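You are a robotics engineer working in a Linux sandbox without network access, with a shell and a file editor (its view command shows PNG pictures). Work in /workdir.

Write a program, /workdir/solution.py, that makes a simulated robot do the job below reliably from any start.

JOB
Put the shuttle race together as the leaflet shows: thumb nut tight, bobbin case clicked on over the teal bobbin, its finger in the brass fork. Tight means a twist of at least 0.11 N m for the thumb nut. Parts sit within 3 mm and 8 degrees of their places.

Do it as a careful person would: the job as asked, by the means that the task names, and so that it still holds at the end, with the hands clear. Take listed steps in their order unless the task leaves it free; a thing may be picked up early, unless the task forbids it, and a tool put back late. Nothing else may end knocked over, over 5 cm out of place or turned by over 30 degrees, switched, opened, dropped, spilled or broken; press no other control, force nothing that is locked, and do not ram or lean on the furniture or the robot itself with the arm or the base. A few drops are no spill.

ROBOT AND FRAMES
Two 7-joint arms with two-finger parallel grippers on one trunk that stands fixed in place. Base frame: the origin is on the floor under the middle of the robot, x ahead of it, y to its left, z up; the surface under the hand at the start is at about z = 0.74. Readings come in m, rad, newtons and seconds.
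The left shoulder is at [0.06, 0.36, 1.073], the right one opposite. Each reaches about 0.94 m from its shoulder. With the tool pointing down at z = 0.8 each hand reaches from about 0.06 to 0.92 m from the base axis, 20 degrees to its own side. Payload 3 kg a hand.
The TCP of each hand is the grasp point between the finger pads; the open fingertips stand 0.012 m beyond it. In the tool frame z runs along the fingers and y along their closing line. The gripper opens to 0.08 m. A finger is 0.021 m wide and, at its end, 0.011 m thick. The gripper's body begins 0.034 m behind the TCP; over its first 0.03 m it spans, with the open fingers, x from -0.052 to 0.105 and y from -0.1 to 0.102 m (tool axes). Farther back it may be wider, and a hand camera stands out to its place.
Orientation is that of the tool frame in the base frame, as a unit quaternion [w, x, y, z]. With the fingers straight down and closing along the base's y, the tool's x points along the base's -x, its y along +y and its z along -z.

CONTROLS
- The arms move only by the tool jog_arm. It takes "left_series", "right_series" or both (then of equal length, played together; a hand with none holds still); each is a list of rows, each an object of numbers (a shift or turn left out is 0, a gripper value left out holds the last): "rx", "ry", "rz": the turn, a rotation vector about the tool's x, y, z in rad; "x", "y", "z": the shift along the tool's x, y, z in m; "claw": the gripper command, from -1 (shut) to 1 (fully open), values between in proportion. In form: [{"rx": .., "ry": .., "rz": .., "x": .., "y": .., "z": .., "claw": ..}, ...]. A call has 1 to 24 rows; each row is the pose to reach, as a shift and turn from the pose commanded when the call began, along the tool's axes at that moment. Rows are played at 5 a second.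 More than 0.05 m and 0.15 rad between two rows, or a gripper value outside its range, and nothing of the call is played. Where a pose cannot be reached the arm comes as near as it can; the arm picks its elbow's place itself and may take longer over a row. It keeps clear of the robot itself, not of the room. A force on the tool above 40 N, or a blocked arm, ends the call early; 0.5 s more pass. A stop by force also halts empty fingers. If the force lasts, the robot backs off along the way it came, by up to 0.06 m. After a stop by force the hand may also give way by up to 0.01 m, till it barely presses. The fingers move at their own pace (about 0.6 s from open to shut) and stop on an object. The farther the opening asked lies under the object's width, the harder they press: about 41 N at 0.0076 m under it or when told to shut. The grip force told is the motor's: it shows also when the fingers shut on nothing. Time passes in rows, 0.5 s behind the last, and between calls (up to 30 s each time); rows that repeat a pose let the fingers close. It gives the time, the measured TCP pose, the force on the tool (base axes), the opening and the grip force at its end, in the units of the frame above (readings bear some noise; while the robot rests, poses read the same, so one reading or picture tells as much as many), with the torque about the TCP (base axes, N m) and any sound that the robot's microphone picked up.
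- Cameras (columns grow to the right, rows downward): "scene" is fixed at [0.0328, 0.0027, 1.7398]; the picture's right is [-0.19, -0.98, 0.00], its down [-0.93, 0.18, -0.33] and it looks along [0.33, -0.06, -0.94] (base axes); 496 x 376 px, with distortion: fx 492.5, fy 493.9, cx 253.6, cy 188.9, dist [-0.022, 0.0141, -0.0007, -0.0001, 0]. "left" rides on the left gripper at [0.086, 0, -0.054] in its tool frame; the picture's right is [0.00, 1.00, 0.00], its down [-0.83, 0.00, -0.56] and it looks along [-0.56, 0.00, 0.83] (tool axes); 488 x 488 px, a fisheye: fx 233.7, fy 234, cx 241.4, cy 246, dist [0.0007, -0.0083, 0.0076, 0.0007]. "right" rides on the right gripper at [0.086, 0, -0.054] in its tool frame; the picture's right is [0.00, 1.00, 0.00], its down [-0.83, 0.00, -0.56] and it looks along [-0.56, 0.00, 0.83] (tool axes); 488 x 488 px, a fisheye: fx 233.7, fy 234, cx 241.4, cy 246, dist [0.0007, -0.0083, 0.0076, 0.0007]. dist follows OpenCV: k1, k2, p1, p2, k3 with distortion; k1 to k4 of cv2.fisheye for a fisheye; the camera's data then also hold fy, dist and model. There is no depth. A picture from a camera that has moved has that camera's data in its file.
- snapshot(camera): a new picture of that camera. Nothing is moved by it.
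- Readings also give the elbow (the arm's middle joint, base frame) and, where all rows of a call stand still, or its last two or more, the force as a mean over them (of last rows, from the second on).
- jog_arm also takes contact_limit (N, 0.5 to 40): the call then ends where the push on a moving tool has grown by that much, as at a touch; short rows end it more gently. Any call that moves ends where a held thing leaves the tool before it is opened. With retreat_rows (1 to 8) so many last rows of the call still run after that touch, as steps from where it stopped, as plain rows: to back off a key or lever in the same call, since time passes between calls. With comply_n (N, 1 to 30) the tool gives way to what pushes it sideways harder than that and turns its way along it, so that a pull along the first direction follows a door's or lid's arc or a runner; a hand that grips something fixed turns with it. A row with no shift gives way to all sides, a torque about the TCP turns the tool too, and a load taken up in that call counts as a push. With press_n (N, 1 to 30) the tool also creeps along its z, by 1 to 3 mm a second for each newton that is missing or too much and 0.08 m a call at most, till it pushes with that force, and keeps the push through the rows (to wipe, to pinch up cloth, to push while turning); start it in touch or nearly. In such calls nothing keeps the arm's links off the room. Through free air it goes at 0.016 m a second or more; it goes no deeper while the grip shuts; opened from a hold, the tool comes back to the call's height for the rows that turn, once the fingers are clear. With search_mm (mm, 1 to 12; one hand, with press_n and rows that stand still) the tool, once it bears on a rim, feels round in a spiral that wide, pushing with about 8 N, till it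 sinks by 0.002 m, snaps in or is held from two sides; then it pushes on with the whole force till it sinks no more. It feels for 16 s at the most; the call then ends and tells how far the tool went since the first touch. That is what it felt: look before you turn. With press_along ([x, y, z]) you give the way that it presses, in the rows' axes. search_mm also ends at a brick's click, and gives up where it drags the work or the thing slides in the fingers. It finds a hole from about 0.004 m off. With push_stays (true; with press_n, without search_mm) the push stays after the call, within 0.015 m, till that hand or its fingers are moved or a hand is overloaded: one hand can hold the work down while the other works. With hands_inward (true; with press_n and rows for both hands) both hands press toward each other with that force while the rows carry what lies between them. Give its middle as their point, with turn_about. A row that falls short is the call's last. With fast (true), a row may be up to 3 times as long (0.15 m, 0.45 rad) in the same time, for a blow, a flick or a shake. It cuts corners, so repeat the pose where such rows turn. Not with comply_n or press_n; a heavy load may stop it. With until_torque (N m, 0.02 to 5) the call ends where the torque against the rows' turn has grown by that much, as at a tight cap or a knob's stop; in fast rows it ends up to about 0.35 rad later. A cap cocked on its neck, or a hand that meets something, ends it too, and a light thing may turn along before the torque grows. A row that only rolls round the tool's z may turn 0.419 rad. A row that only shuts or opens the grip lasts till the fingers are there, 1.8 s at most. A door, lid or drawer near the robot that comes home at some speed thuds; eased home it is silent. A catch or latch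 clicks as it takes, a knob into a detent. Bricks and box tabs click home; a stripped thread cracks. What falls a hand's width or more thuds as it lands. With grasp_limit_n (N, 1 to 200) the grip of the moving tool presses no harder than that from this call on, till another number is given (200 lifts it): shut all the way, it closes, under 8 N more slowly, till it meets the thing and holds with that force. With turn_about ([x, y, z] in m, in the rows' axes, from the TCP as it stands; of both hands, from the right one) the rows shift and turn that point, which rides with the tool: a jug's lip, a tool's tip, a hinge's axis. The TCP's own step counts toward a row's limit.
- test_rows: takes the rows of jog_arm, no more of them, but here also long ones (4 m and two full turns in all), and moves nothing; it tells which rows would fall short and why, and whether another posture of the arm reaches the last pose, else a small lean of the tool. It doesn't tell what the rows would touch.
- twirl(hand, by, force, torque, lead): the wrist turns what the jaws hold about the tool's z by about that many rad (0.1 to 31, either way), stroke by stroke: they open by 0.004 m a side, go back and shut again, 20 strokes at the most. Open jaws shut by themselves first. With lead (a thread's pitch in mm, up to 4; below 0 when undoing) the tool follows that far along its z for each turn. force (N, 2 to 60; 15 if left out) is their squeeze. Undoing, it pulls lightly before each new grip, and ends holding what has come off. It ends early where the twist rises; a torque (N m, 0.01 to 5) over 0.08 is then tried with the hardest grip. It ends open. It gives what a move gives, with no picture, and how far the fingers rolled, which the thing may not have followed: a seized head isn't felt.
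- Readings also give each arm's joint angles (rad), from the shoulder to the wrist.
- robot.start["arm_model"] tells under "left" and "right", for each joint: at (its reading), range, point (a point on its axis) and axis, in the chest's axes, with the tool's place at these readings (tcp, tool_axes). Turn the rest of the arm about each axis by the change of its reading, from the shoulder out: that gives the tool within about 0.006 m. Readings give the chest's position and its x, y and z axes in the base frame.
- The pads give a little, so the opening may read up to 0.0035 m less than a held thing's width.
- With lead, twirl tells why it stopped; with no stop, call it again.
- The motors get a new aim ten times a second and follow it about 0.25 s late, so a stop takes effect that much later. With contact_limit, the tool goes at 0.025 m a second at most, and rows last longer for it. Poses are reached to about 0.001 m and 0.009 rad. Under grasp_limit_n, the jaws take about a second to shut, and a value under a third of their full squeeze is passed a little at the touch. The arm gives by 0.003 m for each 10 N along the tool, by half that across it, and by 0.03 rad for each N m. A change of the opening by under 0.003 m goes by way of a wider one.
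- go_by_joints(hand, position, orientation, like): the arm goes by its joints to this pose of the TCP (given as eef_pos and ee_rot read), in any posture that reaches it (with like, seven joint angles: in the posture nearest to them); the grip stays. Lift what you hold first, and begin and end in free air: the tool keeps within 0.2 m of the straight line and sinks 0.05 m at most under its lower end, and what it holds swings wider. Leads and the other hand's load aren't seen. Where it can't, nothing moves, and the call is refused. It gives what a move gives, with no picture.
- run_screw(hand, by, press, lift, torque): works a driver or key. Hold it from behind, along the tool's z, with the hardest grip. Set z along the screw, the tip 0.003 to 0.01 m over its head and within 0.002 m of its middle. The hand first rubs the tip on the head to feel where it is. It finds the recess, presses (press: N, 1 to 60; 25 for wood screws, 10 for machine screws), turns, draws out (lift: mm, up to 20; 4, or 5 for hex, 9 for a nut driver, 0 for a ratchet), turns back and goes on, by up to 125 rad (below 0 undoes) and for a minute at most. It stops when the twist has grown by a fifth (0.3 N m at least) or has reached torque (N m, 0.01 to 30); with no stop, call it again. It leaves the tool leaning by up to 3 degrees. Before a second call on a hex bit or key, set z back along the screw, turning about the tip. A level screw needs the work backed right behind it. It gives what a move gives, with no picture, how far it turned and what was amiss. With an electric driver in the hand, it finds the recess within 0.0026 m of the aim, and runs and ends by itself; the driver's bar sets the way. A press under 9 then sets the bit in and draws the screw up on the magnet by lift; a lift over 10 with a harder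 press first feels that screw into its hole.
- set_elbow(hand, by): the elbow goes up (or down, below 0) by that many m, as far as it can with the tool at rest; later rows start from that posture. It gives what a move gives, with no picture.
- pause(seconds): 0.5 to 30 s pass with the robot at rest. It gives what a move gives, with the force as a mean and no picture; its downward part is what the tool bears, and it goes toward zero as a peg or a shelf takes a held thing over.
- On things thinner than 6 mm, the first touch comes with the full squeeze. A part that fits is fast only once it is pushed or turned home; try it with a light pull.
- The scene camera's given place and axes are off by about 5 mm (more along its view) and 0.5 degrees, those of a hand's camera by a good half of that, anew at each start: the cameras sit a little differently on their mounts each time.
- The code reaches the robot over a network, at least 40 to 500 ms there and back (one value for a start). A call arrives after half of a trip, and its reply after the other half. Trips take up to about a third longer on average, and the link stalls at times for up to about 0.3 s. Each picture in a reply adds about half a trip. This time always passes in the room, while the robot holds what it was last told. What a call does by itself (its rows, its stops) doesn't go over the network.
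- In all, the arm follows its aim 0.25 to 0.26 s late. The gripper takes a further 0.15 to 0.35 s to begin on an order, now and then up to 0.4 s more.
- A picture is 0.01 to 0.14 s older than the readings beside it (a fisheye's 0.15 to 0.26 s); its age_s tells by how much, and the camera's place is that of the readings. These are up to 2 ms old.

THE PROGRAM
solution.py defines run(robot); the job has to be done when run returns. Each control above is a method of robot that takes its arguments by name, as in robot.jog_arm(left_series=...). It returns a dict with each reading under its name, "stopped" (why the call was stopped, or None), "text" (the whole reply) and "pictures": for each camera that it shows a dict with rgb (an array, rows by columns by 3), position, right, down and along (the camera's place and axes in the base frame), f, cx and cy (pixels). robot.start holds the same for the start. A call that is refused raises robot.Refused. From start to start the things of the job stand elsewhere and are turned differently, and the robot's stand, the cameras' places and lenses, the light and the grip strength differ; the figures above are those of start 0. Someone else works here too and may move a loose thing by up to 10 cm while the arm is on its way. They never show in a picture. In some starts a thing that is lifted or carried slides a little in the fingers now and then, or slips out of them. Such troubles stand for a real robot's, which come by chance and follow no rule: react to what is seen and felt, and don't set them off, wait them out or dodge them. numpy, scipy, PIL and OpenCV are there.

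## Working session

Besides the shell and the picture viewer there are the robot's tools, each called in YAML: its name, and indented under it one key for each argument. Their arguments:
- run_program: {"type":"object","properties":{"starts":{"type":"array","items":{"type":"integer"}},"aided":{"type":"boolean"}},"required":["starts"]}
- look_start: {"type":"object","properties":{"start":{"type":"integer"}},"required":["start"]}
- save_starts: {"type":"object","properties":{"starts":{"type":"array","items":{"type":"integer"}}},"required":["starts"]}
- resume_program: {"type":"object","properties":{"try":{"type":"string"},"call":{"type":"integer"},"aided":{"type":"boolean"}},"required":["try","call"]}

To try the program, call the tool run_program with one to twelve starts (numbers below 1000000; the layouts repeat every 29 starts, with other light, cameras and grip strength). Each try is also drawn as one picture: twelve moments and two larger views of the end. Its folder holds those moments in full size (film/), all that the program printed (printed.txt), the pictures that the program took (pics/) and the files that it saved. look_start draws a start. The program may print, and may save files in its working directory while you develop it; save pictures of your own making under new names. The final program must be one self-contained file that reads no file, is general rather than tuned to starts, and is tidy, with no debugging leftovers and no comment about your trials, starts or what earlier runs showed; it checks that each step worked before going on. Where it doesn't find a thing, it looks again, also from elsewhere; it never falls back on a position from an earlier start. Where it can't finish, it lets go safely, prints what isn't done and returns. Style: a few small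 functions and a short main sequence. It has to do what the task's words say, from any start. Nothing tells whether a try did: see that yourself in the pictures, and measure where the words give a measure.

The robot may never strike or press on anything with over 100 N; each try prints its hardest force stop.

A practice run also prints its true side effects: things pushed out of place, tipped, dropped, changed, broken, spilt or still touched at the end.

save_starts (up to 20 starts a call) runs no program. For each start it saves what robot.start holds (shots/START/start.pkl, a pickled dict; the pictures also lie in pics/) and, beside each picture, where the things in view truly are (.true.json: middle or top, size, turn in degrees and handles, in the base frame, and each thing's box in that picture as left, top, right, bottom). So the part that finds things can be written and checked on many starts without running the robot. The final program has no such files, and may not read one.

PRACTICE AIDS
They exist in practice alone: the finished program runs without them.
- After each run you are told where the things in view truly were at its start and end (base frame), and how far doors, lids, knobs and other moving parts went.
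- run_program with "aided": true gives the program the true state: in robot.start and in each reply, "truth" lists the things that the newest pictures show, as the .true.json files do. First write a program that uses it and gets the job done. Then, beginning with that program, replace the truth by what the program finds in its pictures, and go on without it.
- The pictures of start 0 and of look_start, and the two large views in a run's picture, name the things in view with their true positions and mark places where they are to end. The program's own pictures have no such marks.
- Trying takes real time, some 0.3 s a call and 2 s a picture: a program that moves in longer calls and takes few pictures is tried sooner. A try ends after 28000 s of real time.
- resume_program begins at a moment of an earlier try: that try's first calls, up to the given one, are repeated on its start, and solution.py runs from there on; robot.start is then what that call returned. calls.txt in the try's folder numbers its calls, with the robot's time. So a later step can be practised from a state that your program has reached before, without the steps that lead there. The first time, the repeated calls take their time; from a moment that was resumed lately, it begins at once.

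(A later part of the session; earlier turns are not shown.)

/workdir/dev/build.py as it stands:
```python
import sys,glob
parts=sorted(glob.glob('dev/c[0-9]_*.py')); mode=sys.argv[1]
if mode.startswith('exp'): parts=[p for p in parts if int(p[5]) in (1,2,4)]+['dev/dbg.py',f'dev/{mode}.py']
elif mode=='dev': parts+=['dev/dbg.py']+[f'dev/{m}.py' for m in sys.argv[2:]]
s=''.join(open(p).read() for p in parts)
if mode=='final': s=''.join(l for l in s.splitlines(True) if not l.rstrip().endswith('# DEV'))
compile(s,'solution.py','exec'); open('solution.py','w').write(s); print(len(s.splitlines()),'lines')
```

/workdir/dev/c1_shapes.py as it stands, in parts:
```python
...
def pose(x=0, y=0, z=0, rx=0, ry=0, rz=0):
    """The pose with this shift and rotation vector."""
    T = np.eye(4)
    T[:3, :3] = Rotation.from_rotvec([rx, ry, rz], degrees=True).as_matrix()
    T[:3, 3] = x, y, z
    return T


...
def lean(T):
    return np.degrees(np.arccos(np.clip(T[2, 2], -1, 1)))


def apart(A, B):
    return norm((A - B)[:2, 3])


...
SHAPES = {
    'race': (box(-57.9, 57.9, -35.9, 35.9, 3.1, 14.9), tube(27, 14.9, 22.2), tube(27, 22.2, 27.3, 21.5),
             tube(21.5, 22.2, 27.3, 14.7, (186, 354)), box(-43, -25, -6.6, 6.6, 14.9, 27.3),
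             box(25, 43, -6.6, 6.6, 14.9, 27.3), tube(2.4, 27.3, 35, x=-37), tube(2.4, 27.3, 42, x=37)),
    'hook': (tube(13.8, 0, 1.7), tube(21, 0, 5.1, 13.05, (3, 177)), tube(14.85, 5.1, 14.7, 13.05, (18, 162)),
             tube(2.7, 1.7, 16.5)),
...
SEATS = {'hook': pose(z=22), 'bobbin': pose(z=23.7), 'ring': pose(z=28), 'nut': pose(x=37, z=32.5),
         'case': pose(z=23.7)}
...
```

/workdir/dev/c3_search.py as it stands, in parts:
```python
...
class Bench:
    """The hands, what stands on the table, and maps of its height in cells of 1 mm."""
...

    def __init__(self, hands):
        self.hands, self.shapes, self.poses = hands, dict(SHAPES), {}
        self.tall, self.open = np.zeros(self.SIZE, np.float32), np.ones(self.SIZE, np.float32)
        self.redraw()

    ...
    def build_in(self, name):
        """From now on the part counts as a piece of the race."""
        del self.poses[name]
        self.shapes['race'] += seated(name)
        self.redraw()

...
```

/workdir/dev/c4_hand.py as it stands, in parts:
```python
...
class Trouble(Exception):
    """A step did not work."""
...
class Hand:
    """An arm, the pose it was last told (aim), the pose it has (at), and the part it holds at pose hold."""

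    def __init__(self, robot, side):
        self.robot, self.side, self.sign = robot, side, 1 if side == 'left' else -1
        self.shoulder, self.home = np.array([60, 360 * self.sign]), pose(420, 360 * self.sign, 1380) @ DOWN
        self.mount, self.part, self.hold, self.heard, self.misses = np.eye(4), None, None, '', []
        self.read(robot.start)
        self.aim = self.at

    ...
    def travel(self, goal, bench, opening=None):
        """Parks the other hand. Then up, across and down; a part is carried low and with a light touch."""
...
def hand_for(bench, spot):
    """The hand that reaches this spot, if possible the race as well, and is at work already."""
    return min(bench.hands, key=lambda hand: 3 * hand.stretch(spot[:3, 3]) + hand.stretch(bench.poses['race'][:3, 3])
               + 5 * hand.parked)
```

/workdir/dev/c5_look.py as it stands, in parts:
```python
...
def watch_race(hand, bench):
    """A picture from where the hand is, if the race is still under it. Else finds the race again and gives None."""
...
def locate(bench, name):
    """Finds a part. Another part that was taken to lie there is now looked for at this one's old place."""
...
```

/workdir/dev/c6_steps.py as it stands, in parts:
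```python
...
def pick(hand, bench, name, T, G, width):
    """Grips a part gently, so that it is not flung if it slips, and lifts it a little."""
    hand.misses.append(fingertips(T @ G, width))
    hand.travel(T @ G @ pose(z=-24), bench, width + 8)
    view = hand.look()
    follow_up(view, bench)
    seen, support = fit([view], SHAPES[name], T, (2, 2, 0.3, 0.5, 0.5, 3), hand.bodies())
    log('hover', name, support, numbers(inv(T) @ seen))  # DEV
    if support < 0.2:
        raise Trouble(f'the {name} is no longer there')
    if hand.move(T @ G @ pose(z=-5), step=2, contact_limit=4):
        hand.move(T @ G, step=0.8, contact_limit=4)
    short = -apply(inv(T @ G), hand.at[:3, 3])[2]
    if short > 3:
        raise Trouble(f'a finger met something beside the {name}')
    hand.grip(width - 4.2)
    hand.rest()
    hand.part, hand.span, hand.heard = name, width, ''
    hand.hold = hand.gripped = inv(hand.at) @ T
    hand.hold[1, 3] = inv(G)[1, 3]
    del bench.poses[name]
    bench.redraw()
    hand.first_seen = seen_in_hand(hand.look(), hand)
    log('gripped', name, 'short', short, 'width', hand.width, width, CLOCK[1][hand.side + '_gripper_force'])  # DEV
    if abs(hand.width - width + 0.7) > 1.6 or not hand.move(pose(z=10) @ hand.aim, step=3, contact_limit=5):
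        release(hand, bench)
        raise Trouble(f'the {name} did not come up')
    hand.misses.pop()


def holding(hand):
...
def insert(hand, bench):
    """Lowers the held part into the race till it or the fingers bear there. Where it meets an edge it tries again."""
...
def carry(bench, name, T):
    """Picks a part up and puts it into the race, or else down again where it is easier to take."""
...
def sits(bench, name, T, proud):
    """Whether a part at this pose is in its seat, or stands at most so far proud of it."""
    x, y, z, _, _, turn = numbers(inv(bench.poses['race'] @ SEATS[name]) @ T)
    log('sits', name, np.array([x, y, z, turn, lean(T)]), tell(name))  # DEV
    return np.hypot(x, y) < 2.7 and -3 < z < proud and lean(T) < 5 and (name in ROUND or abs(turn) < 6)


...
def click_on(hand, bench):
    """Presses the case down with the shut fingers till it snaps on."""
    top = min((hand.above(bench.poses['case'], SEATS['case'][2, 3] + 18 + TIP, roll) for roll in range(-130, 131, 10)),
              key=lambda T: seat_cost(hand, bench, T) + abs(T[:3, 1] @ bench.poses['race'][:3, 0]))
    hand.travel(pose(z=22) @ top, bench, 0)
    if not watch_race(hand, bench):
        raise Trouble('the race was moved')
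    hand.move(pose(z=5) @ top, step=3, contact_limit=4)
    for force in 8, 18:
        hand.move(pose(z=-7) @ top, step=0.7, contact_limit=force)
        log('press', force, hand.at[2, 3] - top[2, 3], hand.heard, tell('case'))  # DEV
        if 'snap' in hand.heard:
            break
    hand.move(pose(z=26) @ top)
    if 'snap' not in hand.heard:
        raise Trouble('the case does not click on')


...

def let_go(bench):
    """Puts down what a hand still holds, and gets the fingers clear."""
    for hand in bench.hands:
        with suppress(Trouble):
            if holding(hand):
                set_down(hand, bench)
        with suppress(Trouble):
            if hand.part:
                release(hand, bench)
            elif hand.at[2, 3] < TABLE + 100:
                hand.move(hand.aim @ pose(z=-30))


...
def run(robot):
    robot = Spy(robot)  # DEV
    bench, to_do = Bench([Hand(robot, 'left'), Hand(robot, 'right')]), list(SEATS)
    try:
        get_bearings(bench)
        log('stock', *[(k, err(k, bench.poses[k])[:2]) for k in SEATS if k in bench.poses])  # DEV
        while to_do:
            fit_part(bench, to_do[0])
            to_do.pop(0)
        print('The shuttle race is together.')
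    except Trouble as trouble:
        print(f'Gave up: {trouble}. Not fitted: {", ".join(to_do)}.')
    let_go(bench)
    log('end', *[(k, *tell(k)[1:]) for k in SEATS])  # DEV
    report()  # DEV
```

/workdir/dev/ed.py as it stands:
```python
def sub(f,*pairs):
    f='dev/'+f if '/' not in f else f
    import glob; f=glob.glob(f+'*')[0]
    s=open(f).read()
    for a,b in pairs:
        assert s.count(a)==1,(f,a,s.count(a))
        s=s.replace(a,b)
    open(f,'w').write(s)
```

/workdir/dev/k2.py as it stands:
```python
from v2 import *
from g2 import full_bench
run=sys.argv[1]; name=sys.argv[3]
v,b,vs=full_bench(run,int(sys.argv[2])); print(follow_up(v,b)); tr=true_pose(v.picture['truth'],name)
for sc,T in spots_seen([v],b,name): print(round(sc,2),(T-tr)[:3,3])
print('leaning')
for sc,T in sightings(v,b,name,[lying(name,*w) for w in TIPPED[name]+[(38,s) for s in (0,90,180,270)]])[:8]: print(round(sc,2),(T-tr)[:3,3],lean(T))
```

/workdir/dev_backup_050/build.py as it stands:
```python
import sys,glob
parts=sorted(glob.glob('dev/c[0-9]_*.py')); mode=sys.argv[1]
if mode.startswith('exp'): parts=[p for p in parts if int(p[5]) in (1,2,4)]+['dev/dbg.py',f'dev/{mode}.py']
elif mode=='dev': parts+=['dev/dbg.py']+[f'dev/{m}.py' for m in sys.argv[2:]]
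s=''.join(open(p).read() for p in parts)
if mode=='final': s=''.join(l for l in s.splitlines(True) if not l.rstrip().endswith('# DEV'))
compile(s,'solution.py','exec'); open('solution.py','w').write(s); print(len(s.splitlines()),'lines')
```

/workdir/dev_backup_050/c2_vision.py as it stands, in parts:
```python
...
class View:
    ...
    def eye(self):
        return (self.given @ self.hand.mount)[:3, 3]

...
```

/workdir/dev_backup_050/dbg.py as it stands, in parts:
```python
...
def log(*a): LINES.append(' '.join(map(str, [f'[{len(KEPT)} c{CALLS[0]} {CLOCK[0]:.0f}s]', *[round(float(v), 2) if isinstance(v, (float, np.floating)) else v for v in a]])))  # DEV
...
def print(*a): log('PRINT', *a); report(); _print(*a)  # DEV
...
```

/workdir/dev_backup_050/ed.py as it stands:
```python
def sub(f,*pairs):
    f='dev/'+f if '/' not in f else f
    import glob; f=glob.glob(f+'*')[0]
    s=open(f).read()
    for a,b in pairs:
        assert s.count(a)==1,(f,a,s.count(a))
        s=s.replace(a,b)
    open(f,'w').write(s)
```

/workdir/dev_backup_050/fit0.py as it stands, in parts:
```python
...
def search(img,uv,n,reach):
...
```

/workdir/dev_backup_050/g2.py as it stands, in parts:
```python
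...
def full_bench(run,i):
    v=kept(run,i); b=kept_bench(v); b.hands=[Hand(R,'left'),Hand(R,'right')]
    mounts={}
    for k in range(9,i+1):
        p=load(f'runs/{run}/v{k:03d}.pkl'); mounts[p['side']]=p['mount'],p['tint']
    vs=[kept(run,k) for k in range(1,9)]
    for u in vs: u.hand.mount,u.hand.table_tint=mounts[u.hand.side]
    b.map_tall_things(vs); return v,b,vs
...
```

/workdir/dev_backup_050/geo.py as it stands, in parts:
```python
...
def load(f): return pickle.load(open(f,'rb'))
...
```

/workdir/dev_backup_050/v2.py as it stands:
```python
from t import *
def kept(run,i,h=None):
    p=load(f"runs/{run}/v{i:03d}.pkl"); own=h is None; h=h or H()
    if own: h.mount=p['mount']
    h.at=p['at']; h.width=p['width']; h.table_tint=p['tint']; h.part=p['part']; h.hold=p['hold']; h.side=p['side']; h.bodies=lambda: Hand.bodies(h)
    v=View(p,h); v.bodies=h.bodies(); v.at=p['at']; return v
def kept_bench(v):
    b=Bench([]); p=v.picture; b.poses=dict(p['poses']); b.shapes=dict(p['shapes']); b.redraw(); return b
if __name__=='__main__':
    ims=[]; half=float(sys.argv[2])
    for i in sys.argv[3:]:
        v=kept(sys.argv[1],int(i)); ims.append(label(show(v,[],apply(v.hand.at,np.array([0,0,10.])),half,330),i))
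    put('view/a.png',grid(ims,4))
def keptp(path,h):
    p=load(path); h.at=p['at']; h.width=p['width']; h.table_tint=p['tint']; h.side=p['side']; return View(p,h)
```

View /workdir/view/a.png

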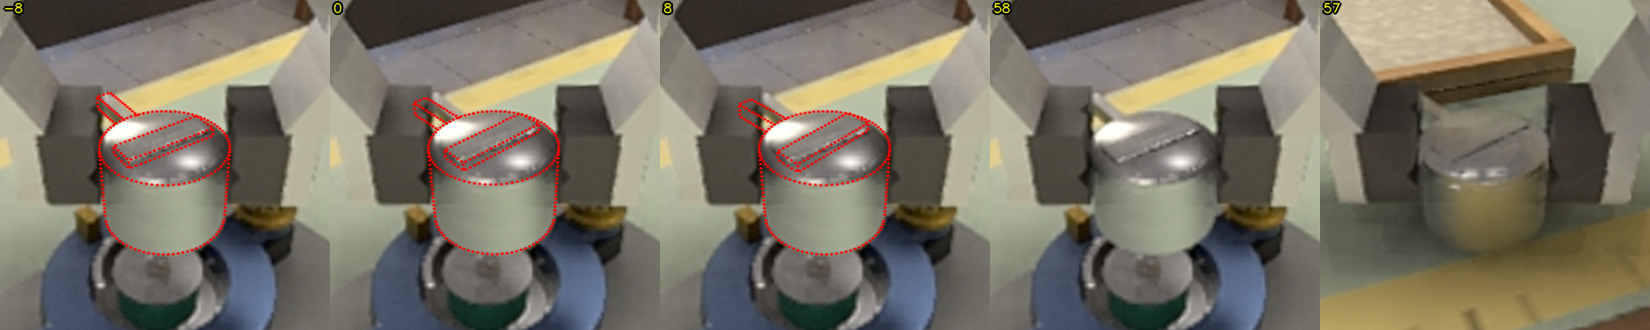

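```bash
cd /workdir; cat > dev/k6.py <<'E'
import pickle,numpy as np
np.set_printoptions(precision=1,suppress=True,linewidth=200)
D=pickle.load(open('dev/seat.pkl','rb'))
for name in 'hook','bobbin','ring','nut','case':
    print(name); gaps=[]
    for run,i,nm,n,tilt,res in D:
        if nm!=name: continue
        seated=abs(n[2])<1.6 and tilt<3
        flat=res[0]; best=max(res,key=lambda r:r[0])
        ok=lambda r: np.hypot(*r[1][:2])<2.7 and -3<r[1][2]<2.3 and r[2]<5
        bestbad=max([r for r in res if not ok(r)],key=lambda r:r[0],default=(0,np.zeros(6),0)); bestok=max([r for r in res if ok(r)],key=lambda r:r[0],default=(0,np.zeros(6),0))
        if seated: gaps.append(round(bestok[0]-bestbad[0],2))
        if (seated and bestok[0]-bestbad[0]<0.04) or (not seated and name!='nut'): print('  ',run,i,'seated' if seated else 'NOT','true',n[[0,1,2,5]],tilt,'ok',round(bestok[0],2),bestok[1][[2,5]],'bad',round(bestbad[0],2),bestbad[1][[0,1,2,5]],round(bestbad[2]))
    print('  ',sorted(gaps))
E
python3 dev/k6.py
```

```text
hook
   050_start10 25 NOT true [ -5.7   2.7   6.  -71. ] 1 ok 0.18 [ 0.  -5.3] bad 0.58 [ -5.6   2.8   6.  -73.6] 1
   [np.float64(0.13), np.float64(0.14), np.float64(0.15), np.float64(0.16), np.float64(0.18), np.float64(0.18), np.float64(0.19), np.float64(0.2), np.float64(0.21), np.float64(0.21), np.float64(0.21), np.float64(0.23), np.float64(0.24), np.float64(0.25), np.float64(0.25), np.float64(0.27), np.float64(0.27), np.float64(0.3), np.float64(0.32), np.float64(0.33), np.float64(0.35)]
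bobbin
   051_start1 30 seated true [  0.9   1.1   0.3 -69. ] 0 ok 0.46 [0.  0.2] bad 0.42 [-0.   0.5  3.   9.4] 6
   051_start17 44 seated true [ 0.3  1.   0.3 43. ] 0 ok 0.41 [0.  0.1] bad 0.43 [1.  0.8 2.8 0.1] 8
   052_start26 33 seated true [ 0.9  0.3  0.3 54. ] 0 ok 0.45 [0.  0.4] bad 0.44 [ 0.4  1.1  2.1 -0.3] 7
   052_start27 35 seated true [ 1.   0.3  0.3 47. ] 0 ok 0.43 [0.  0.1] bad 0.44 [1.1 0.3 2.9 0.1] 8
   052_start27 39 seated true [ 1.   0.3  0.3 44. ] 0 ok 0.45 [0.  0.2] bad 0.42 [0.6 0.5 3.1 0. ] 7
   052_start66 33 seated true [ -0.2  -1.    0.3 100. ] 0 ok 0.42 [  -0.4 -103.6] bad 0.39 [ 0.1 -0.5  2.3 -0.3] 6
   [np.float64(-0.02), np.float64(-0.01), np.float64(0.01), np.float64(0.02), np.float64(0.02), np.float64(0.03), np.float64(0.04), np.float64(0.05), np.float64(0.05), np.float64(0.06), np.float64(0.06), np.float64(0.06), np.float64(0.07), np.float64(0.07), np.float64(0.08), np.float64(0.08), np.float64(0.1), np.float64(0.12), np.float64(0.12), np.float64(0.12), np.float64(0.18), np.float64(0.18), np.float64(0.21), np.float64(0.28)]
ring
   049_start5 56 seated true [ 0.  0.  0. -0.] 0 ok 0.62 [ 0.5 -0. ] bad 0.6 [-0.7  0.1  4.9  0.3] 180
   052_start66 46 seated true [-0.2 -1.   0.   0. ] 0 ok 0.61 [ 0.  -0.4] bad 0.59 [ 0.   0.3  4.6 -0.7] 179
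   [np.float64(0.02), np.float64(0.02), np.float64(0.05), np.float64(0.05), np.float64(0.06), np.float64(0.06), np.float64(0.07), np.float64(0.07), np.float64(0.07), np.float64(0.08), np.float64(0.08), np.float64(0.08), np.float64(0.08), np.float64(0.08), np.float64(0.09), np.float64(0.22), np.float64(0.22), np.float64(0.27), np.float64(0.37), np.float64(0.39), np.float64(0.45)]
nut
   [np.float64(0.1), np.float64(0.14), np.float64(0.14), np.float64(0.16), np.float64(0.17), np.float64(0.17), np.float64(0.17), np.float64(0.18), np.float64(0.2), np.float64(0.22), np.float64(0.23), np.float64(0.23), np.float64(0.24), np.float64(0.26), np.float64(0.26), np.float64(0.28)]
case
   051_start1 56 NOT true [-0.2  0.3  1.3 -2. ] 4 ok 0.34 [-0.4 -1.8] bad 0.36 [-0.8 -1.   4.5 -3.2] 2
   051_start1 68 NOT true [ 0.3  0.3  1.3 12. ] 4 ok 0.31 [-0.4 11.7] bad 0.41 [-1.1 -1.   4.5 11. ] 4
   051_start1 73 NOT true [-0.1 -0.7  1.3 -3. ] 4 ok 0.29 [-0.  -3.7] bad 0.41 [-1.1 -2.   4.7 -4.5] 2
   051_start1 79 seated true [1.1 0.4 1.3 1. ] 0 ok 0.33 [ 0. -0.] bad 0.45 [ 0.8 -0.   2.8  0.9] 1
   051_start1 82 seated true [1.2 0.4 0.3 2. ] 0 ok 0.38 [-0.4  1.5] bad 0.34 [-1.3 -0.2  2.8 -1.9] 2
   051_start16 58 seated true [ 1.   0.1  1.3 -1. ] 0 ok 0.4 [-0.4 -0.3] bad 0.37 [-0.2 -1.8  3.4  0.5] 6
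   051_start18 62 NOT true [0.1 0.2 0.3 6. ] 5 ok 0.4 [-0.4  5.7] bad 0.55 [ 1.1 -1.   3.5  7.2] 1
   051_start19 56 seated true [-1.4  0.1  1.3  2. ] 0 ok 0.41 [0.  1.2] bad 0.42 [ 0.6 -1.6  3.8  2.7] 3
   051_start8 175 seated true [ 0.2 -0.7  1.3  0. ] 0 ok 0.31 [ 0.  -0.2] bad 0.31 [-1.2  1.   4.4  1.5] 8
   051_start8 178 seated true [ 0.2 -0.7  0.3  0. ] 0 ok 0.34 [ 0.  -0.1] bad 0.38 [1.4 0.3 2.3 0.6] 5
   052_start22 63 seated true [ 0.6 -0.7  1.3 -0. ] 0 ok 0.36 [ 0.  -0.7] bad 0.36 [0.6 1.1 4.4 0.4] 5
   052_start23 69 seated true [-0.5  0.5  1.3 -1. ] 0 ok 0.32 [ 0.  -0.3] bad 0.3 [-1.2 -0.1  3.7 -0.8] 1
   052_start23 72 seated true [-0.5  0.5  0.3 -1. ] 0 ok 0.39 [ 0.  -0.9] bad 0.45 [ 1.4  0.   2.5 -0.8] 5
   052_start24 81 seated true [-0.5  0.6  1.3 -1. ] 0 ok 0.4 [ 0.  -2.7] bad 0.43 [-0.5 -1.4  3.1 -2.9] 4
   052_start25 63 NOT true [ 1.4  0.2  1.3 -8. ] 5 ok 0.36 [-0.   2.8] bad 0.47 [-0.5 -0.9  3.6 -9.9] 2
   052_start26 62 seated true [-0.8  0.2  1.3  2. ] 0 ok 0.34 [0.  1.2] bad 0.41 [ 0.5 -1.5  3.7  2.6] 3
   052_start27 63 seated true [ 0.6 -0.4  1.3  1. ] 0 ok 0.33 [-0.4  2.6] bad 0.5 [-0.1  0.8  2.8  0.9] 2
   052_start66 69 seated true [-0.8 -0.5  1.3 -1. ] 0 ok 0.32 [ 0.  -1.2] bad 0.35 [ 0.1 -1.6  3.6  0.9] 6
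   052_start8 63 seated true [-0.3  0.5  1.3  2. ] 0 ok 0.29 [0.  0.9] bad 0.29 [ 2.9 -0.5  5.7  2.8] 11
   [np.float64(-0.17), np.float64(-0.12), np.float64(-0.07), np.float64(-0.05), np.float64(-0.04), np.float64(-0.03), np.float64(-0.03), np.float64(-0.01), np.float64(-0.0), np.float64(0.0), np.float64(0.0), np.float64(0.01), np.float64(0.03), np.float64(0.03), np.float64(0.04), np.float64(0.05), np.float64(0.08), np.float64(0.09), np.float64(0.1), np.float64(0.14), np.float64(0.14), np.float64(0.14), np.float64(0.16), np.float64(0.16), np.float64(0.16), np.float64(0.17), np.float64(0.2), np.float64(0.22), np.float64(0.23), np.float64(0.28), np.float64(0.35)]
```

```bash
cd /workdir; cat > dev/s5.py <<'E'
import re,glob,collections,numpy as np
S=collections.defaultdict(list)
for f in sorted(glob.glob('runs/04[3-9]*/log.txt')+glob.glob('runs/05*/log.txt')):
    for l in open(f):
        m=re.search(r'inspect (\w+) (\w+) (\[.*?\]) \[(.*)\]',l)
        if not m: continue
        e=np.array(m[4].split(),float); R=eval(m[3])
        if len(e)<6 or np.hypot(*e[:2])>6 or e[5] in range(30,170): continue
        up=max([s for s,a in R if a<=30],default=0); tip=max([s for s,a in R if a>30],default=None)
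        if tip is not None: S[m[2]].append((round(up-tip,2),f[5:-8]))
for k in S: print(k,len(S[k]),sorted(S[k])[:10])
E
python3 dev/s5.py
```

```text
hook 13 [(0.13, '051_start19'), (0.13, '051_start19'), (0.14, '051_start16'), (0.18, '047_start12'), (0.23, '043_start100'), (0.26, '047_start15'), (0.27, '045_start12'), (0.31, '047_start7'), (0.31, '050_start15'), (0.32, '050_start10')]
case 28 [(0.07, '051_start1'), (0.07, '051_start1'), (0.07, '052_start66'), (0.16, '044_start2'), (0.16, '044_start2'), (0.16, '047_start7'), (0.17, '052_start24'), (0.17, '052_start24'), (0.18, '043_start100'), (0.18, '043_start100')]
bobbin 7 [(-0.01, '047_start12'), (-0.01, '047_start12'), (0.15, '047_start7'), (0.2, '045_start12'), (0.2, '045_start12'), (0.27, '043_start21'), (0.33, '051_start8')]
ring 31 [(0.01, '047_start15'), (0.01, '047_start5'), (0.01, '052_start23'), (0.02, '043_start93'), (0.02, '044_start28'), (0.02, '044_start4'), (0.02, '045_start0'), (0.02, '045_start28'), (0.02, '049_start3'), (0.02, '050_start15')]
nut 50 [(0.16, '045_start28'), (0.16, '052_start26'), (0.16, '052_start8'), (0.17, '044_start21'), (0.17, '045_start0'), (0.17, '051_start16'), (0.17, '052_start8'), (0.18, '047_start3'), (0.18, '051_start8'), (0.19, '051_start17')]
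```

```bash
cd /workdir; grep -h -A2 "inspect \w* ring" runs/04[3-9]*/log.txt runs/05*/log.txt | grep -v "located\|^--" | grep -A1 "1[5-8][0-9])" | grep -v "^--" | cut -c1-150 | awk '/inspect/{a=$0} /sits/{split($0,b,"sits ring"); print substr(a,index(a,"ring")+5,62), substr(b[2],1,36)}' | head -50
```

```text
[(0.55, 4), (0.55, 4), (0.55, 4), (0.54, 4), (0.53, 176)] [-0.  [273.19  39.51 -13.99  24.93   4.14
[(0.59, 0), (0.59, 0), (0.58, 0), (0.56, 179), (0.51, 0)] [-0.  [-0.17  0.65  0.   -0.34  0.  ] ('t
[(0.64, 0), (0.64, 0), (0.62, 180), (0.62, 180), (0.62, 180)]   [ 124.54  285.19  -16.88 -122.6    
[(0.63, 7), (0.63, 7), (0.63, 7), (0.61, 173), (0.61, 173)] [-  [-87.71 312.   -14.77  -8.08   7.37
[(0.64, 7), (0.64, 7), (0.55, 7), (0.55, 172), (0.55, 173)] [-  [-252.04   28.73  -17.26  -18.07   
[(0.64, 8), (0.64, 8), (0.62, 172), (0.61, 172), (0.58, 8)] [   [-212.92   33.34  -21.51  -10.87   
[(0.64, 0), (0.64, 0), (0.62, 180), (0.62, 180), (0.57, 0)] [-  [ 126.32  284.44  -16.98 -122.64   
[(0.59, 0), (0.58, 0), (0.55, 180), (0.5, 0), (0.5, 0)] [-0.4   [ 116.88  264.77  -16.95 -118.76   
[(0.62, 0), (0.62, 0), (0.61, 0), (0.58, 180), (0.58, 180)] [-  [176.3  176.64 -17.48  20.63   0.04
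[(0.66, 5), (0.65, 5), (0.65, 5), (0.65, 5), (0.6, 175)] [ 0.2  [ 283.67 -261.2   -19.11    9.73   
[(0.63, 0), (0.63, 0), (0.56, 0), (0.56, 0), (0.52, 180)] [ 0.  [ 257.84 -236.7   -21.42    9.55   
[(0.64, 15), (0.64, 15), (0.63, 15), (0.63, 164), (0.62, 165)]  [-268.21 -206.43  -20.45 -126.4    
[(0.59, 18), (0.58, 18), (0.56, 162), (0.51, 18), (0.45, 162)]  [-243.52   47.3   -19.35  114.27   
[(0.62, 5), (0.61, 175), (0.61, 5), (0.55, 5), (0.51, 5)] [-0.  [-11.94 326.37 -14.97 -75.44   5.33
[(0.66, 14), (0.66, 14), (0.6, 165), (0.56, 14), (0.53, 14)] [  [-394.93  -36.09  -21.19 -176.44   
[(0.6, 0), (0.6, 0), (0.59, 0), (0.55, 180), (0.52, 0)] [-0.3   [ 0.09 -0.95 -0.    0.22  0.  ] ('t
[(0.59, 18), (0.59, 18), (0.57, 162), (0.51, 18), (0.5, 18)] [  [-243.21   48.88  -19.38  114.24   
[(0.58, 5), (0.58, 5), (0.55, 175), (0.51, 5), (0.51, 5)] [-0.  [ 11.13 289.04 -14.63 -59.     4.59
[(0.62, 0), (0.62, 0), (0.59, 180), (0.54, 0), (0.54, 0)] [-0.  [176.34 176.55 -16.91  20.57   0.41
[(0.62, 16), (0.62, 16), (0.62, 16), (0.6, 164), (0.6, 164)] [  [-268.56 -206.02  -20.55 -126.69   
[(0.6, 18), (0.59, 18), (0.57, 162), (0.51, 18), (0.5, 18)] [-  [-243.1    48.45  -19.56  114.24   
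[(0.62, 5), (0.62, 5), (0.62, 5), (0.57, 175), (0.57, 5)] [-0.  [ -11.2  -391.56  -18.65  -75.23   
[(0.57, 0), (0.57, 0), (0.55, 0), (0.55, 0), (0.49, 179)] [ 0.  [ 0.21  0.2  -0.   -0.19  0.  ] ('t
[(0.68, 0), (0.66, 0), (0.65, 0), (0.6, 180), (0.59, 180)] [ 0  [-0.35 -0.22  0.    0.21  0.  ] ('t
[(0.54, 16), (0.54, 16), (0.51, 15), (0.48, 164), (0.48, 164)]  [-145.42   44.2   -14.66  -30.54   
[(0.63, 5), (0.63, 5), (0.62, 175), (0.62, 175), (0.61, 175)]   [  51.58 -199.27  -15.08   61.96   
[(0.66, 0), (0.66, 0), (0.63, 0), (0.59, 180), (0.58, 1)] [-0.  [-0.1   0.29 -0.   -0.19  0.  ] ('t
[(0.6, 0), (0.59, 0), (0.58, 180), (0.58, 180), (0.57, 180)] [  [-171.86   47.97  -16.79   74.22   
[(0.57, 14), (0.53, 166), (0.49, 14), (0.44, 166), (0.35, 8)]   [214.89 196.29 -17.71 125.03  13.8 
[(0.6, 4), (0.59, 4), (0.54, 176), (0.54, 176), (0.54, 176)] [  [-247.61 -115.83  -18.74 -169.3    
[(0.61, 0), (0.61, 0), (0.6, 0), (0.59, 179), (0.56, 1)] [-0.2  [-0.01  0.22  0.   -0.42  0.  ] ('t
```

```bash
cd /workdir; grep -A3 "inspect \w* bobbin" runs/047_start12/log.txt | grep -v follow | cut -c1-200 | head -30
```

```text
[50 c249 479s] inspect left bobbin [(0.61, 0), (0.61, 0), (0.55, 3), (0.55, 4), (0.55, 4)] [ 0.5 -0.3  0.  -0.   0.   0. ]
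[50 c249 479s] located bobbin [ 0.5 -0.3  0.  -0.   0.   0. ]
[50 c249 479s] sits bobbin [-227.07  104.89  -23.7   -49.53    0.  ] ('true', array([-225.6,  107. ,    0. ,   46. ]), 0)
[50 c249 479s] grip left bobbin [ -0.   0.  15. -80.] 20.2 cost 0.01 0.0 roll 2.25
--
[54 c271 523s] inspect left bobbin [(0.2, 37), (0.19, 0), (0.19, 0), (0.17, 11), (0.17, 0)] [ 2.  -2.9 -1.4 -0.  37.1  0. ]
[54 c271 523s] inspect left bobbin [(0.2, 37), (0.19, 0), (0.19, 0), (0.18, 90), (0.17, 11)] [ 2.  -2.9 -1.4 -0.  37.1  0. ]
[57 c281 537s] inspect left bobbin [(0.52, 2), (0.25, 9), (0.16, 0), (0.13, 10), (0.11, 0)] [-0.1 -0.6  0.1 -0.   2.4  0. ]
[57 c281 537s] located bobbin [-0.1 -0.6  0.1 -0.   2.4  0. ]
[57 c281 537s] sits bobbin [-26.78  11.61   4.44 -49.15   2.39] ('true', array([-25.9,  12.2,  28. ,  66. ]), 0)
[57 c281 537s] grip left bobbin [   0.    0.   15. -110.] 20.2 cost 0.22 0.0 roll -44.09
--
[62 c307 577s] inspect left bobbin [(0.6, 0), (0.6, 0), (0.46, 11), (0.45, 11), (0.36, 6)] [-0.4 -0.7 -0.3 -0.   0.   0. ]
[62 c307 577s] located bobbin [-0.4 -0.7 -0.3 -0.   0.   0. ]
[62 c307 577s] sits bobbin [-0.56  0.19  0.   -0.04  0.  ] ('true', array([ 0.8,  0.6, 24. , 73. ]), 0)
[62 c307 577s] sits bobbin [-0.56  0.19  0.   -0.04  0.  ] ('true', array([ 0.8,  0.6, 24. , 73. ]), 0)
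```

```bash
cd /workdir; python3 - <<'E'
import sys; sys.path.insert(0,'dev')
from ed import sub
sub('c5',
("for start in starts if name != 'bobbin']","for start in starts if name not in ('bobbin', 'ring')]"),
("""        T, support = max(results, key=lambda result: result[1])
""","""        T, support = max(results, key=lambda result: result[1] + 0.1 * level_at(seat, result[0]))
"""),
("""def inspect(bench, name, spot, again=True):
    \"\"\"The pose of a part near this spot, from a picture from above and one from aside; None if it is not there.\"\"\"
""","""def level_at(seat, T):
    return apart(T, seat) < 2.7 and abs(T - seat)[2, 3] < 0.1 and lean(T) < 0.1


def inspect(bench, name, spot, again=True):
    \"\"\"The pose of a part near this spot, from a picture from above and one from aside; None if it is not there.
    Of poses that fit nearly alike, the one in the part's seat is the most likely.\"\"\"
"""),
)
sub('c6',
("""    swings = (0, -10, 10) if hand.part == 'ring' else (0,)
    starts = [hand.at @ pose(z=slid, ry=swing) @ hand.gripped for slid in (0, 3.5) for swing in swings]
""","""    swing = {'ring': pose(ry=10), 'case': pose(rz=8)}.get(hand.part)
    swings = [np.eye(4)] + ([] if swing is None else [swing, inv(swing)])
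    starts = [hand.at @ pose(z=slid) @ swing @ hand.gripped for slid in (0, 3.5) for swing in swings]
"""),
("""    if not watch_race(hand, bench):
        raise Trouble('the race was moved')
    turned, stops = 0, 0
""","""    if not watch_race(hand, bench):
        raise Trouble('the race was moved')
    turned, stops = 0, 0
"""),
("""    if stops < 3:
        raise Trouble('the nut does not get tight')
""","""    return stops == 3
"""),
("""    if 'snap' not in hand.heard:
        raise Trouble('the case does not click on')
""","""    return 'snap' in hand.heard
"""),
("""    fast = fasten is None
    for _ in range(20):
        try:
            T = locate(bench, name)
            if T is None:
                break
            if not sits(bench, name, T, proud):
                fast = fasten is None
                carry(bench, name, T)
            elif fast and sits(bench, name, T, 2.5):
                return bench.build_in(name)
            else:
                fasten(hand_for(bench, T), bench)
                fast = True
""","""    state = 'loose'
    for _ in range(20):
        try:
            T = locate(bench, name)
            if T is None:
                break
            if state == 'jammed' or not sits(bench, name, T, proud):
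                state = 'loose'
                carry(bench, name, T)
            elif not fasten or state == 'fast' and sits(bench, name, T, 2.5):
                return bench.build_in(name)
            else:
                state = 'fast' if fasten(hand_for(bench, T), bench) else 'jammed'
"""),
)
E
python3 dev/build.py dev; grep -n "heard" dev/c*.py | grep -v DEV
```

```text
1207 lines
dev/c4_hand.py:33:        self.mount, self.part, self.hold, self.heard, self.misses = np.eye(4), None, None, '', []
dev/c4_hand.py:44:        self.heard += str(reply.get('heard', ''))
dev/c6_steps.py:74:    hand.part, hand.span, hand.heard = name, width, ''
dev/c6_steps.py:279:        if 'snap' in hand.heard:
dev/c6_steps.py:282:    return 'snap' in hand.heard
```

```bash
cd /workdir; python3 - <<'E'
import sys; sys.path.insert(0,'dev')
from ed import sub
sub('c6',
("hand.part, hand.span, hand.heard = name, width, ''","hand.part, hand.span = name, width"),
("""    hand.misses.pop()
""","""    hand.misses.pop()
    bench.sounds.clear()
"""),
("""        if 'snap' in hand.heard:
""","""        if 'snap' in str(bench.sounds):
"""),
("""    return 'snap' in hand.heard
""","""    return 'snap' in str(bench.sounds)
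"""),
("hand.at[2, 3] - top[2, 3], hand.heard, tell","hand.at[2, 3] - top[2, 3], bench.sounds, tell"),
("""    bench, to_do = Bench([Hand(robot, 'left'), Hand(robot, 'right')]), list(SEATS)
""","""    bench, to_do = Bench(robot), list(SEATS)
"""),
("""    let_go(bench)
    log('end'""","""    let_go(bench)
    for hand in bench.hands:
        with suppress(Trouble):
            hand.travel(hand.home, bench)
    log('end'"""),
)
sub('c4',
("def __init__(self, robot, side):","def __init__(self, robot, side, sounds):"),
("self.mount, self.part, self.hold, self.heard, self.misses = np.eye(4), None, None, '', []","self.mount, self.part, self.hold, self.sounds, self.misses = np.eye(4), None, None, sounds, []"),
("        self.heard += str(reply.get('heard', ''))\n","        self.sounds += [reply['heard']] if reply.get('heard') else []\n"),
)
sub('c3',
("""    def __init__(self, hands):
        self.hands, self.shapes, self.poses = hands, dict(SHAPES), {}
""","""    def __init__(self, robot):
        self.shapes, self.poses, self.sounds = dict(SHAPES), {}, []
        self.hands = [Hand(robot, side, self.sounds) for side in ('left', 'right')]
"""),
)
sub('v2.py',("b=Bench([]);","b=Bench(R0);"),("def kept(run","""class R0:
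    start={f'{s}_{k}':v for s in('left','right') for k,v in dict(ee_rot=[0,0,1,0],eef_pos=[.5,0,1],gripper_width=.08).items()}
    start.update({'left_joint angles':[0]*7,'right_joint angles':[0]*7,'text':''})
def kept(run"""))
sub('g2.py',("; b.hands=[Hand(R,'left'),Hand(R,'right')]",""))
E
python3 dev/build.py dev; python3 dev/k2.py 051_start8 23 hook | head -3; grep -h heard runs/05*/log.txt | awk '{$1=$2=$3=""; print}' | sort | uniq -c
```

```text
1212 lines
True
0.45 [-48.81  55.78  21.8 ]
0.44 [-161.38  109.98    0.  ]
     16    heard snap
```

run_program:
  starts: [116,117,118,119,120,121,122,123,124,125]
  aided: true

```text
start 116: the program ran to its end; ended at 835 s after 475 calls; force stops 0; side effects: none; picture: runs/053_start116/film.png
truly, at the start (base frame, m): shuttle race middle [0.485, 0.091, 0.761], turned 89.0 degrees; shuttle hook middle [0.309, -0.269, 0.749], turned -90.0 degrees; teal bobbin middle [0.332, -0.028, 0.746], turned 93.0 degrees; race ring middle [0.453, -0.161, 0.757], turned 71.0 degrees; thumb nut middle [0.317, -0.113, 0.748], turned -129.0 degrees; bobbin case middle [0.373, -0.096, 0.749], turned -127.0 degrees; yellow t-shirt middle [0.656, 0.3, 0.777]; shuttle parts tray middle [0.424, -0.268, 0.747], turned -88.0 degrees; leaflet middle [0.683, -0.118, 0.873], turned -90.0 degrees; green long-sleeved top middle [0.653, -0.503, 0.769]
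truly, at the end (base frame, m): shuttle race middle [0.485, 0.091, 0.761], turned 89.0 degrees; shuttle hook middle [0.481, 0.09, 0.771], turned 87.0 degrees; race ring middle [0.485, 0.091, 0.774], turned 89.0 degrees; thumb nut middle [0.485, 0.128, 0.781], turned -121.0 degrees; bobbin case middle [0.478, 0.09, 0.773], turned 89.0 degrees
Looking again: stopped in row 8 (left hand): the held thing left the tool; the commanded pose is now the measured one.
Looking again: stopped in row 5 (left hand): the held thing left the tool; the commanded pose is now the measured one.
Looking again: stopped in row 8 (left hand): the held thing left the tool; the commanded pose is now the measured one.
Looking again: stopped in row 10 (left hand): the held thing left the tool; the commanded pose is now the measured one.
The shuttle race is together.

start 117: the program ran to its end; ended at 646 s after 379 calls; force stops 0; side effects: none; picture: runs/053_start117/film.png
truly, at the start (base frame, m): shuttle race middle [0.605, -0.076, 0.761], turned -8.0 degrees; shuttle hook middle [0.647, -0.209, 0.749], turned -94.0 degrees; teal bobbin middle [0.606, -0.385, 0.746], turned -108.0 degrees; race ring middle [0.49, 0.071, 0.746], turned -139.0 degrees; thumb nut middle [0.635, -0.319, 0.748], turned -35.0 degrees; bobbin case middle [0.511, -0.334, 0.755], turned 46.0 degrees; shuttle parts tray middle [0.525, -0.26, 0.747], turned -90.0 degrees; leaflet middle [0.813, -0.154, 0.873], turned -99.0 degrees; yellow t-shirt middle [0.756, 0.3, 0.777]
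truly, at the end (base frame, m): shuttle race middle [0.605, -0.077, 0.761], turned -10.0 degrees; shuttle hook middle [0.606, -0.073, 0.771], turned -8.0 degrees; race ring middle [0.605, -0.077, 0.774], turned -10.0 degrees; thumb nut middle [0.642, -0.083, 0.781], turned -42.0 degrees; bobbin case middle [0.606, -0.071, 0.773], turned -10.0 degrees
Looking again: stopped in row 4 (right hand): the held thing left the tool; the commanded pose is now the measured one.
The shuttle race is together.

start 118: the program ran to its end; ended at 748 s after 377 calls; force stops 0; side effects: none; picture: runs/053_start118/film.png
truly, at the start (base frame, m): shuttle race middle [0.481, 0.012, 0.761], turned 160.0 degrees; shuttle hook middle [0.629, 0.013, 0.749], turned -20.0 degrees; teal bobbin middle [0.65, -0.106, 0.746], turned 116.0 degrees; race ring middle [0.468, 0.131, 0.746], turned -88.0 degrees; thumb nut middle [0.534, 0.12, 0.748], turned 28.0 degrees; bobbin case middle [0.516, -0.344, 0.749], turned 176.0 degrees; shuttle parts tray middle [0.48, -0.204, 0.747], turned -89.0 degrees; leaflet middle [0.806, -0.072, 0.873], turned -92.0 degrees; green long-sleeved top middle [0.753, -0.453, 0.769]; yellow t-shirt middle [0.756, 0.35, 0.777]
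truly, at the end (base frame, m): shuttle race middle [0.48, 0.012, 0.761], turned 160.0 degrees; race ring middle [0.48, 0.013, 0.774], turned 160.0 degrees; thumb nut middle [0.446, 0.025, 0.781], turned 6.0 degrees; bobbin case middle [0.478, 0.007, 0.773], turned 159.0 degrees
Looking again: stopped in row 5 (left hand): the held thing left the tool; the commanded pose is now the measured one.
The shuttle race is together.

start 119: the program ran to its end; ended at 889 s after 513 calls; force stops 0; side effects: none; picture: runs/053_start119/film.png
truly, at the start (base frame, m): shuttle race middle [0.457, -0.014, 0.761], turned 140.0 degrees; shuttle hook middle [0.493, -0.248, 0.755], turned 127.0 degrees; teal bobbin middle [0.627, -0.11, 0.746], turned 4.0 degrees; race ring middle [0.614, -0.208, 0.755], turned -104.0 degrees; thumb nut middle [0.581, -0.002, 0.748], turned 7.0 degrees; bobbin case middle [0.669, -0.352, 0.749], turned -171.0 degrees; yellow t-shirt middle [0.756, 0.3, 0.777]; shuttle parts tray middle [0.515, -0.274, 0.747], turned -85.0 degrees; green long-sleeved top middle [0.753, -0.503, 0.769]; leaflet middle [0.817, -0.069, 0.873], turned -83.0 degrees
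truly, at the end (base frame, m): shuttle race middle [0.457, -0.014, 0.761], turned 140.0 degrees; shuttle hook middle [0.455, -0.017, 0.771], turned 138.0 degrees; teal bobbin middle [0.457, -0.014, 0.77], turned 22.0 degrees; race ring middle [0.457, -0.014, 0.774], turned 139.0 degrees; thumb nut middle [0.543, 0.083, 0.75], turned -125.0 degrees; bobbin case middle [0.669, -0.352, 0.749], turned -171.0 degrees
Looking again: stopped in row 4 (right hand): the held thing left the tool; the commanded pose is now the measured one.
Gave up: the nut is lost or would not go on. Not fitted: nut, case.

start 120: the program ran to its end; ended at 1174 s after 672 calls; force stops 0; side effects: none; picture: runs/053_start120/film.png
truly, at the start (base frame, m): shuttle race middle [0.468, 0.323, 0.761], turned 174.0 degrees; shuttle hook middle [0.395, -0.196, 0.749], turned -32.0 degrees; teal bobbin middle [0.421, 0.135, 0.746], turned 168.0 degrees; race ring middle [0.524, 0.004, 0.759], turned 166.0 degrees; thumb nut middle [0.507, 0.135, 0.748], turned 0.0 degrees; bobbin case middle [0.592, 0.092, 0.749], turned -14.0 degrees; leaflet middle [0.766, 0.082, 0.873], turned -81.0 degrees; shuttle parts tray middle [0.44, -0.04, 0.747], turned -92.0 degrees; yellow t-shirt middle [0.706, 0.499, 0.777]; green long-sleeved top middle [0.703, -0.303, 0.769]
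truly, at the end (base frame, m): shuttle race middle [0.467, 0.323, 0.761], turned 173.0 degrees; shuttle hook middle [0.466, 0.32, 0.771], turned 175.0 degrees; teal bobbin middle [0.466, 0.323, 0.77], turned -166.0 degrees; race ring middle [0.467, 0.323, 0.774], turned 173.0 degrees; thumb nut middle [0.43, 0.327, 0.781], turned 7.0 degrees; bobbin case middle [0.592, 0.092, 0.749], turned -14.0 degrees
Looking again: stopped in row 5 (left hand): the held thing left the tool; the commanded pose is now the measured one.
Looking again: the hook slid to the fingertips.
Looking again: the hook does not go in.
Looking again: stopped in row 13 (left hand): the held thing left the tool; the commanded pose is now the measured one.
Gave up: the case is lost or would not go on. Not fitted: case.

start 121: the program ran to its end; ended at 1184 s after 622 calls; force stops 0; side effects: none; picture: runs/053_start121/film.png
truly, at the start (base frame, m): shuttle race middle [0.421, 0.14, 0.761], turned -153.0 degrees; shuttle hook middle [0.589, -0.216, 0.749], turned 126.0 degrees; teal bobbin middle [0.527, -0.339, 0.746], turned -35.0 degrees; race ring middle [0.545, -0.122, 0.759], turned 151.0 degrees; thumb nut middle [0.352, -0.036, 0.748], turned -69.0 degrees; bobbin case middle [0.571, 0.13, 0.749], turned -43.0 degrees; leaflet middle [0.744, -0.084, 0.873], turned -92.0 degrees; shuttle parts tray middle [0.475, -0.21, 0.747], turned -90.0 degrees; yellow t-shirt middle [0.706, 0.35, 0.777]; green long-sleeved top middle [0.703, -0.453, 0.769]
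truly, at the end (base frame, m): shuttle race middle [0.42, 0.139, 0.761], turned -153.0 degrees; shuttle hook middle [0.421, 0.136, 0.771], turned -156.0 degrees; teal bobbin middle [0.42, 0.139, 0.77], turned 12.0 degrees; race ring middle [0.419, 0.139, 0.774], turned -153.0 degrees; thumb nut middle [0.387, 0.122, 0.781], turned -62.0 degrees; bobbin case middle [0.423, 0.134, 0.773], turned -153.0 degrees
The shuttle race is together.

start 122: the program ran to its end; ended at 830 s after 487 calls; force stops 0; side effects: none; picture: runs/053_start122/film.png
truly, at the start (base frame, m): shuttle race middle [0.406, 0.001, 0.761], turned -71.0 degrees; shuttle hook middle [0.466, -0.435, 0.749], turned -26.0 degrees; teal bobbin middle [0.59, -0.042, 0.746], turned -72.0 degrees; race ring middle [0.533, -0.245, 0.76], turned -46.0 degrees; thumb nut middle [0.498, -0.07, 0.748], turned -176.0 degrees; bobbin case middle [0.495, -0.112, 0.75], turned -4.0 degrees; yellow t-shirt middle [0.706, 0.3, 0.777]; shuttle parts tray middle [0.475, -0.26, 0.747], turned -90.0 degrees; leaflet middle [0.756, -0.114, 0.873], turned -92.0 degrees
truly, at the end (base frame, m): shuttle race middle [0.406, 0.001, 0.761], turned -71.0 degrees; shuttle hook middle [0.409, 0.002, 0.771], turned -72.0 degrees; race ring middle [0.405, 0.001, 0.774], turned -71.0 degrees; thumb nut middle [0.418, -0.034, 0.781], turned -74.0 degrees; bobbin case middle [0.412, 0.003, 0.773], turned -72.0 degrees
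Looking again: stopped in row 8 (right hand): the held thing left the tool; the commanded pose is now the measured one.
Looking again: stopped in row 4 (right hand): the held thing left the tool; the commanded pose is now the measured one.
The shuttle race is together.

start 123: the program ran to its end; ended at 1012 s after 470 calls; force stops 0; side effects: none; picture: runs/053_start123/film.png
truly, at the start (base frame, m): shuttle race middle [0.478, 0.239, 0.761], turned 109.0 degrees; shuttle hook middle [0.47, 0.119, 0.749], turned -49.0 degrees; teal bobbin middle [0.483, -0.115, 0.752], turned 154.0 degrees; race ring middle [0.638, -0.125, 0.753], turned -70.0 degrees; thumb nut middle [0.384, -0.073, 0.748], turned 179.0 degrees; bobbin case middle [0.624, 0.131, 0.749], turned 94.0 degrees; shuttle parts tray middle [0.525, -0.06, 0.747], turned -90.0 degrees; yellow t-shirt middle [0.756, 0.499, 0.777]; green long-sleeved top middle [0.753, -0.303, 0.769]; leaflet middle [0.815, 0.062, 0.873], turned -85.0 degrees
truly, at the end (base frame, m): shuttle race middle [0.478, 0.239, 0.761], turned 109.0 degrees; shuttle hook middle [0.476, 0.238, 0.771], turned 105.0 degrees; teal bobbin middle [0.479, 0.239, 0.77], turned -170.0 degrees; race ring middle [0.479, 0.239, 0.774], turned 109.0 degrees; thumb nut middle [0.363, -0.061, 0.75], turned 76.0 degrees; bobbin case middle [0.624, 0.131, 0.749], turned 94.0 degrees
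Looking again: stopped in row 16 (right hand): the held thing left the tool; the commanded pose is now the measured one.
Looking again: stopped in row 4 (left hand): the held thing left the tool; the commanded pose is now the measured one.
Gave up: the nut is lost or would not go on. Not fitted: nut, case.

start 124: the program ran to its end; ended at 1143 s after 677 calls; force stops 0; side effects: none; picture: runs/053_start124/film.png
truly, at the start (base frame, m): shuttle race middle [0.479, 0.08, 0.761], turned 104.0 degrees; shuttle hook middle [0.543, -0.03, 0.749], turned -175.0 degrees; teal bobbin middle [0.369, 0.131, 0.746], turned -142.0 degrees; race ring middle [0.308, -0.036, 0.746], turned 100.0 degrees; thumb nut middle [0.48, -0.366, 0.748], turned 73.0 degrees; bobbin case middle [0.29, -0.272, 0.749], turned 49.0 degrees; yellow t-shirt middle [0.656, 0.349, 0.777]; leaflet middle [0.709, -0.073, 0.873], turned -91.0 degrees; green long-sleeved top middle [0.653, -0.453, 0.769]; shuttle parts tray middle [0.425, -0.21, 0.747], turned -90.0 degrees
truly, at the end (base frame, m): shuttle race middle [0.479, 0.079, 0.761], turned 104.0 degrees; shuttle hook middle [0.476, 0.079, 0.771], turned 102.0 degrees; race ring middle [0.479, 0.08, 0.774], turned 104.0 degrees; thumb nut middle [0.47, 0.115, 0.781], turned 105.0 degrees; bobbin case middle [0.473, 0.078, 0.773], turned 105.0 degrees
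Looking again: a finger met something beside the case.
The shuttle race is together.

start 125: the program ran to its end; ended at 798 s after 458 calls; force stops 0; side effects: none; picture: runs/053_start125/film.png
truly, at the start (base frame, m): shuttle race middle [0.426, 0.225, 0.761], turned 4.0 degrees; shuttle hook middle [0.331, -0.14, 0.749], turned -51.0 degrees; teal bobbin middle [0.57, 0.196, 0.746], turned 155.0 degrees; race ring middle [0.351, 0.125, 0.746], turned 155.0 degrees; thumb nut middle [0.568, 0.074, 0.748], turned -159.0 degrees; bobbin case middle [0.463, 0.029, 0.755], turned 40.0 degrees; shuttle parts tray middle [0.479, -0.072, 0.747], turned -92.0 degrees; leaflet middle [0.724, 0.063, 0.873], turned -82.0 degrees
truly, at the end (base frame, m): shuttle race middle [0.426, 0.225, 0.761], turned 3.0 degrees; shuttle hook middle [0.426, 0.229, 0.771], turned 0.0 degrees; teal bobbin middle [0.426, 0.225, 0.77], turned 146.0 degrees; race ring middle [0.426, 0.225, 0.774], turned 3.0 degrees; thumb nut middle [0.463, 0.227, 0.781], turned -167.0 degrees; bobbin case middle [0.426, 0.231, 0.773], turned 4.0 degrees
Looking again: stopped in row 12 (left hand): the held thing left the tool; the commanded pose is now the measured one.
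The shuttle race is together.
```

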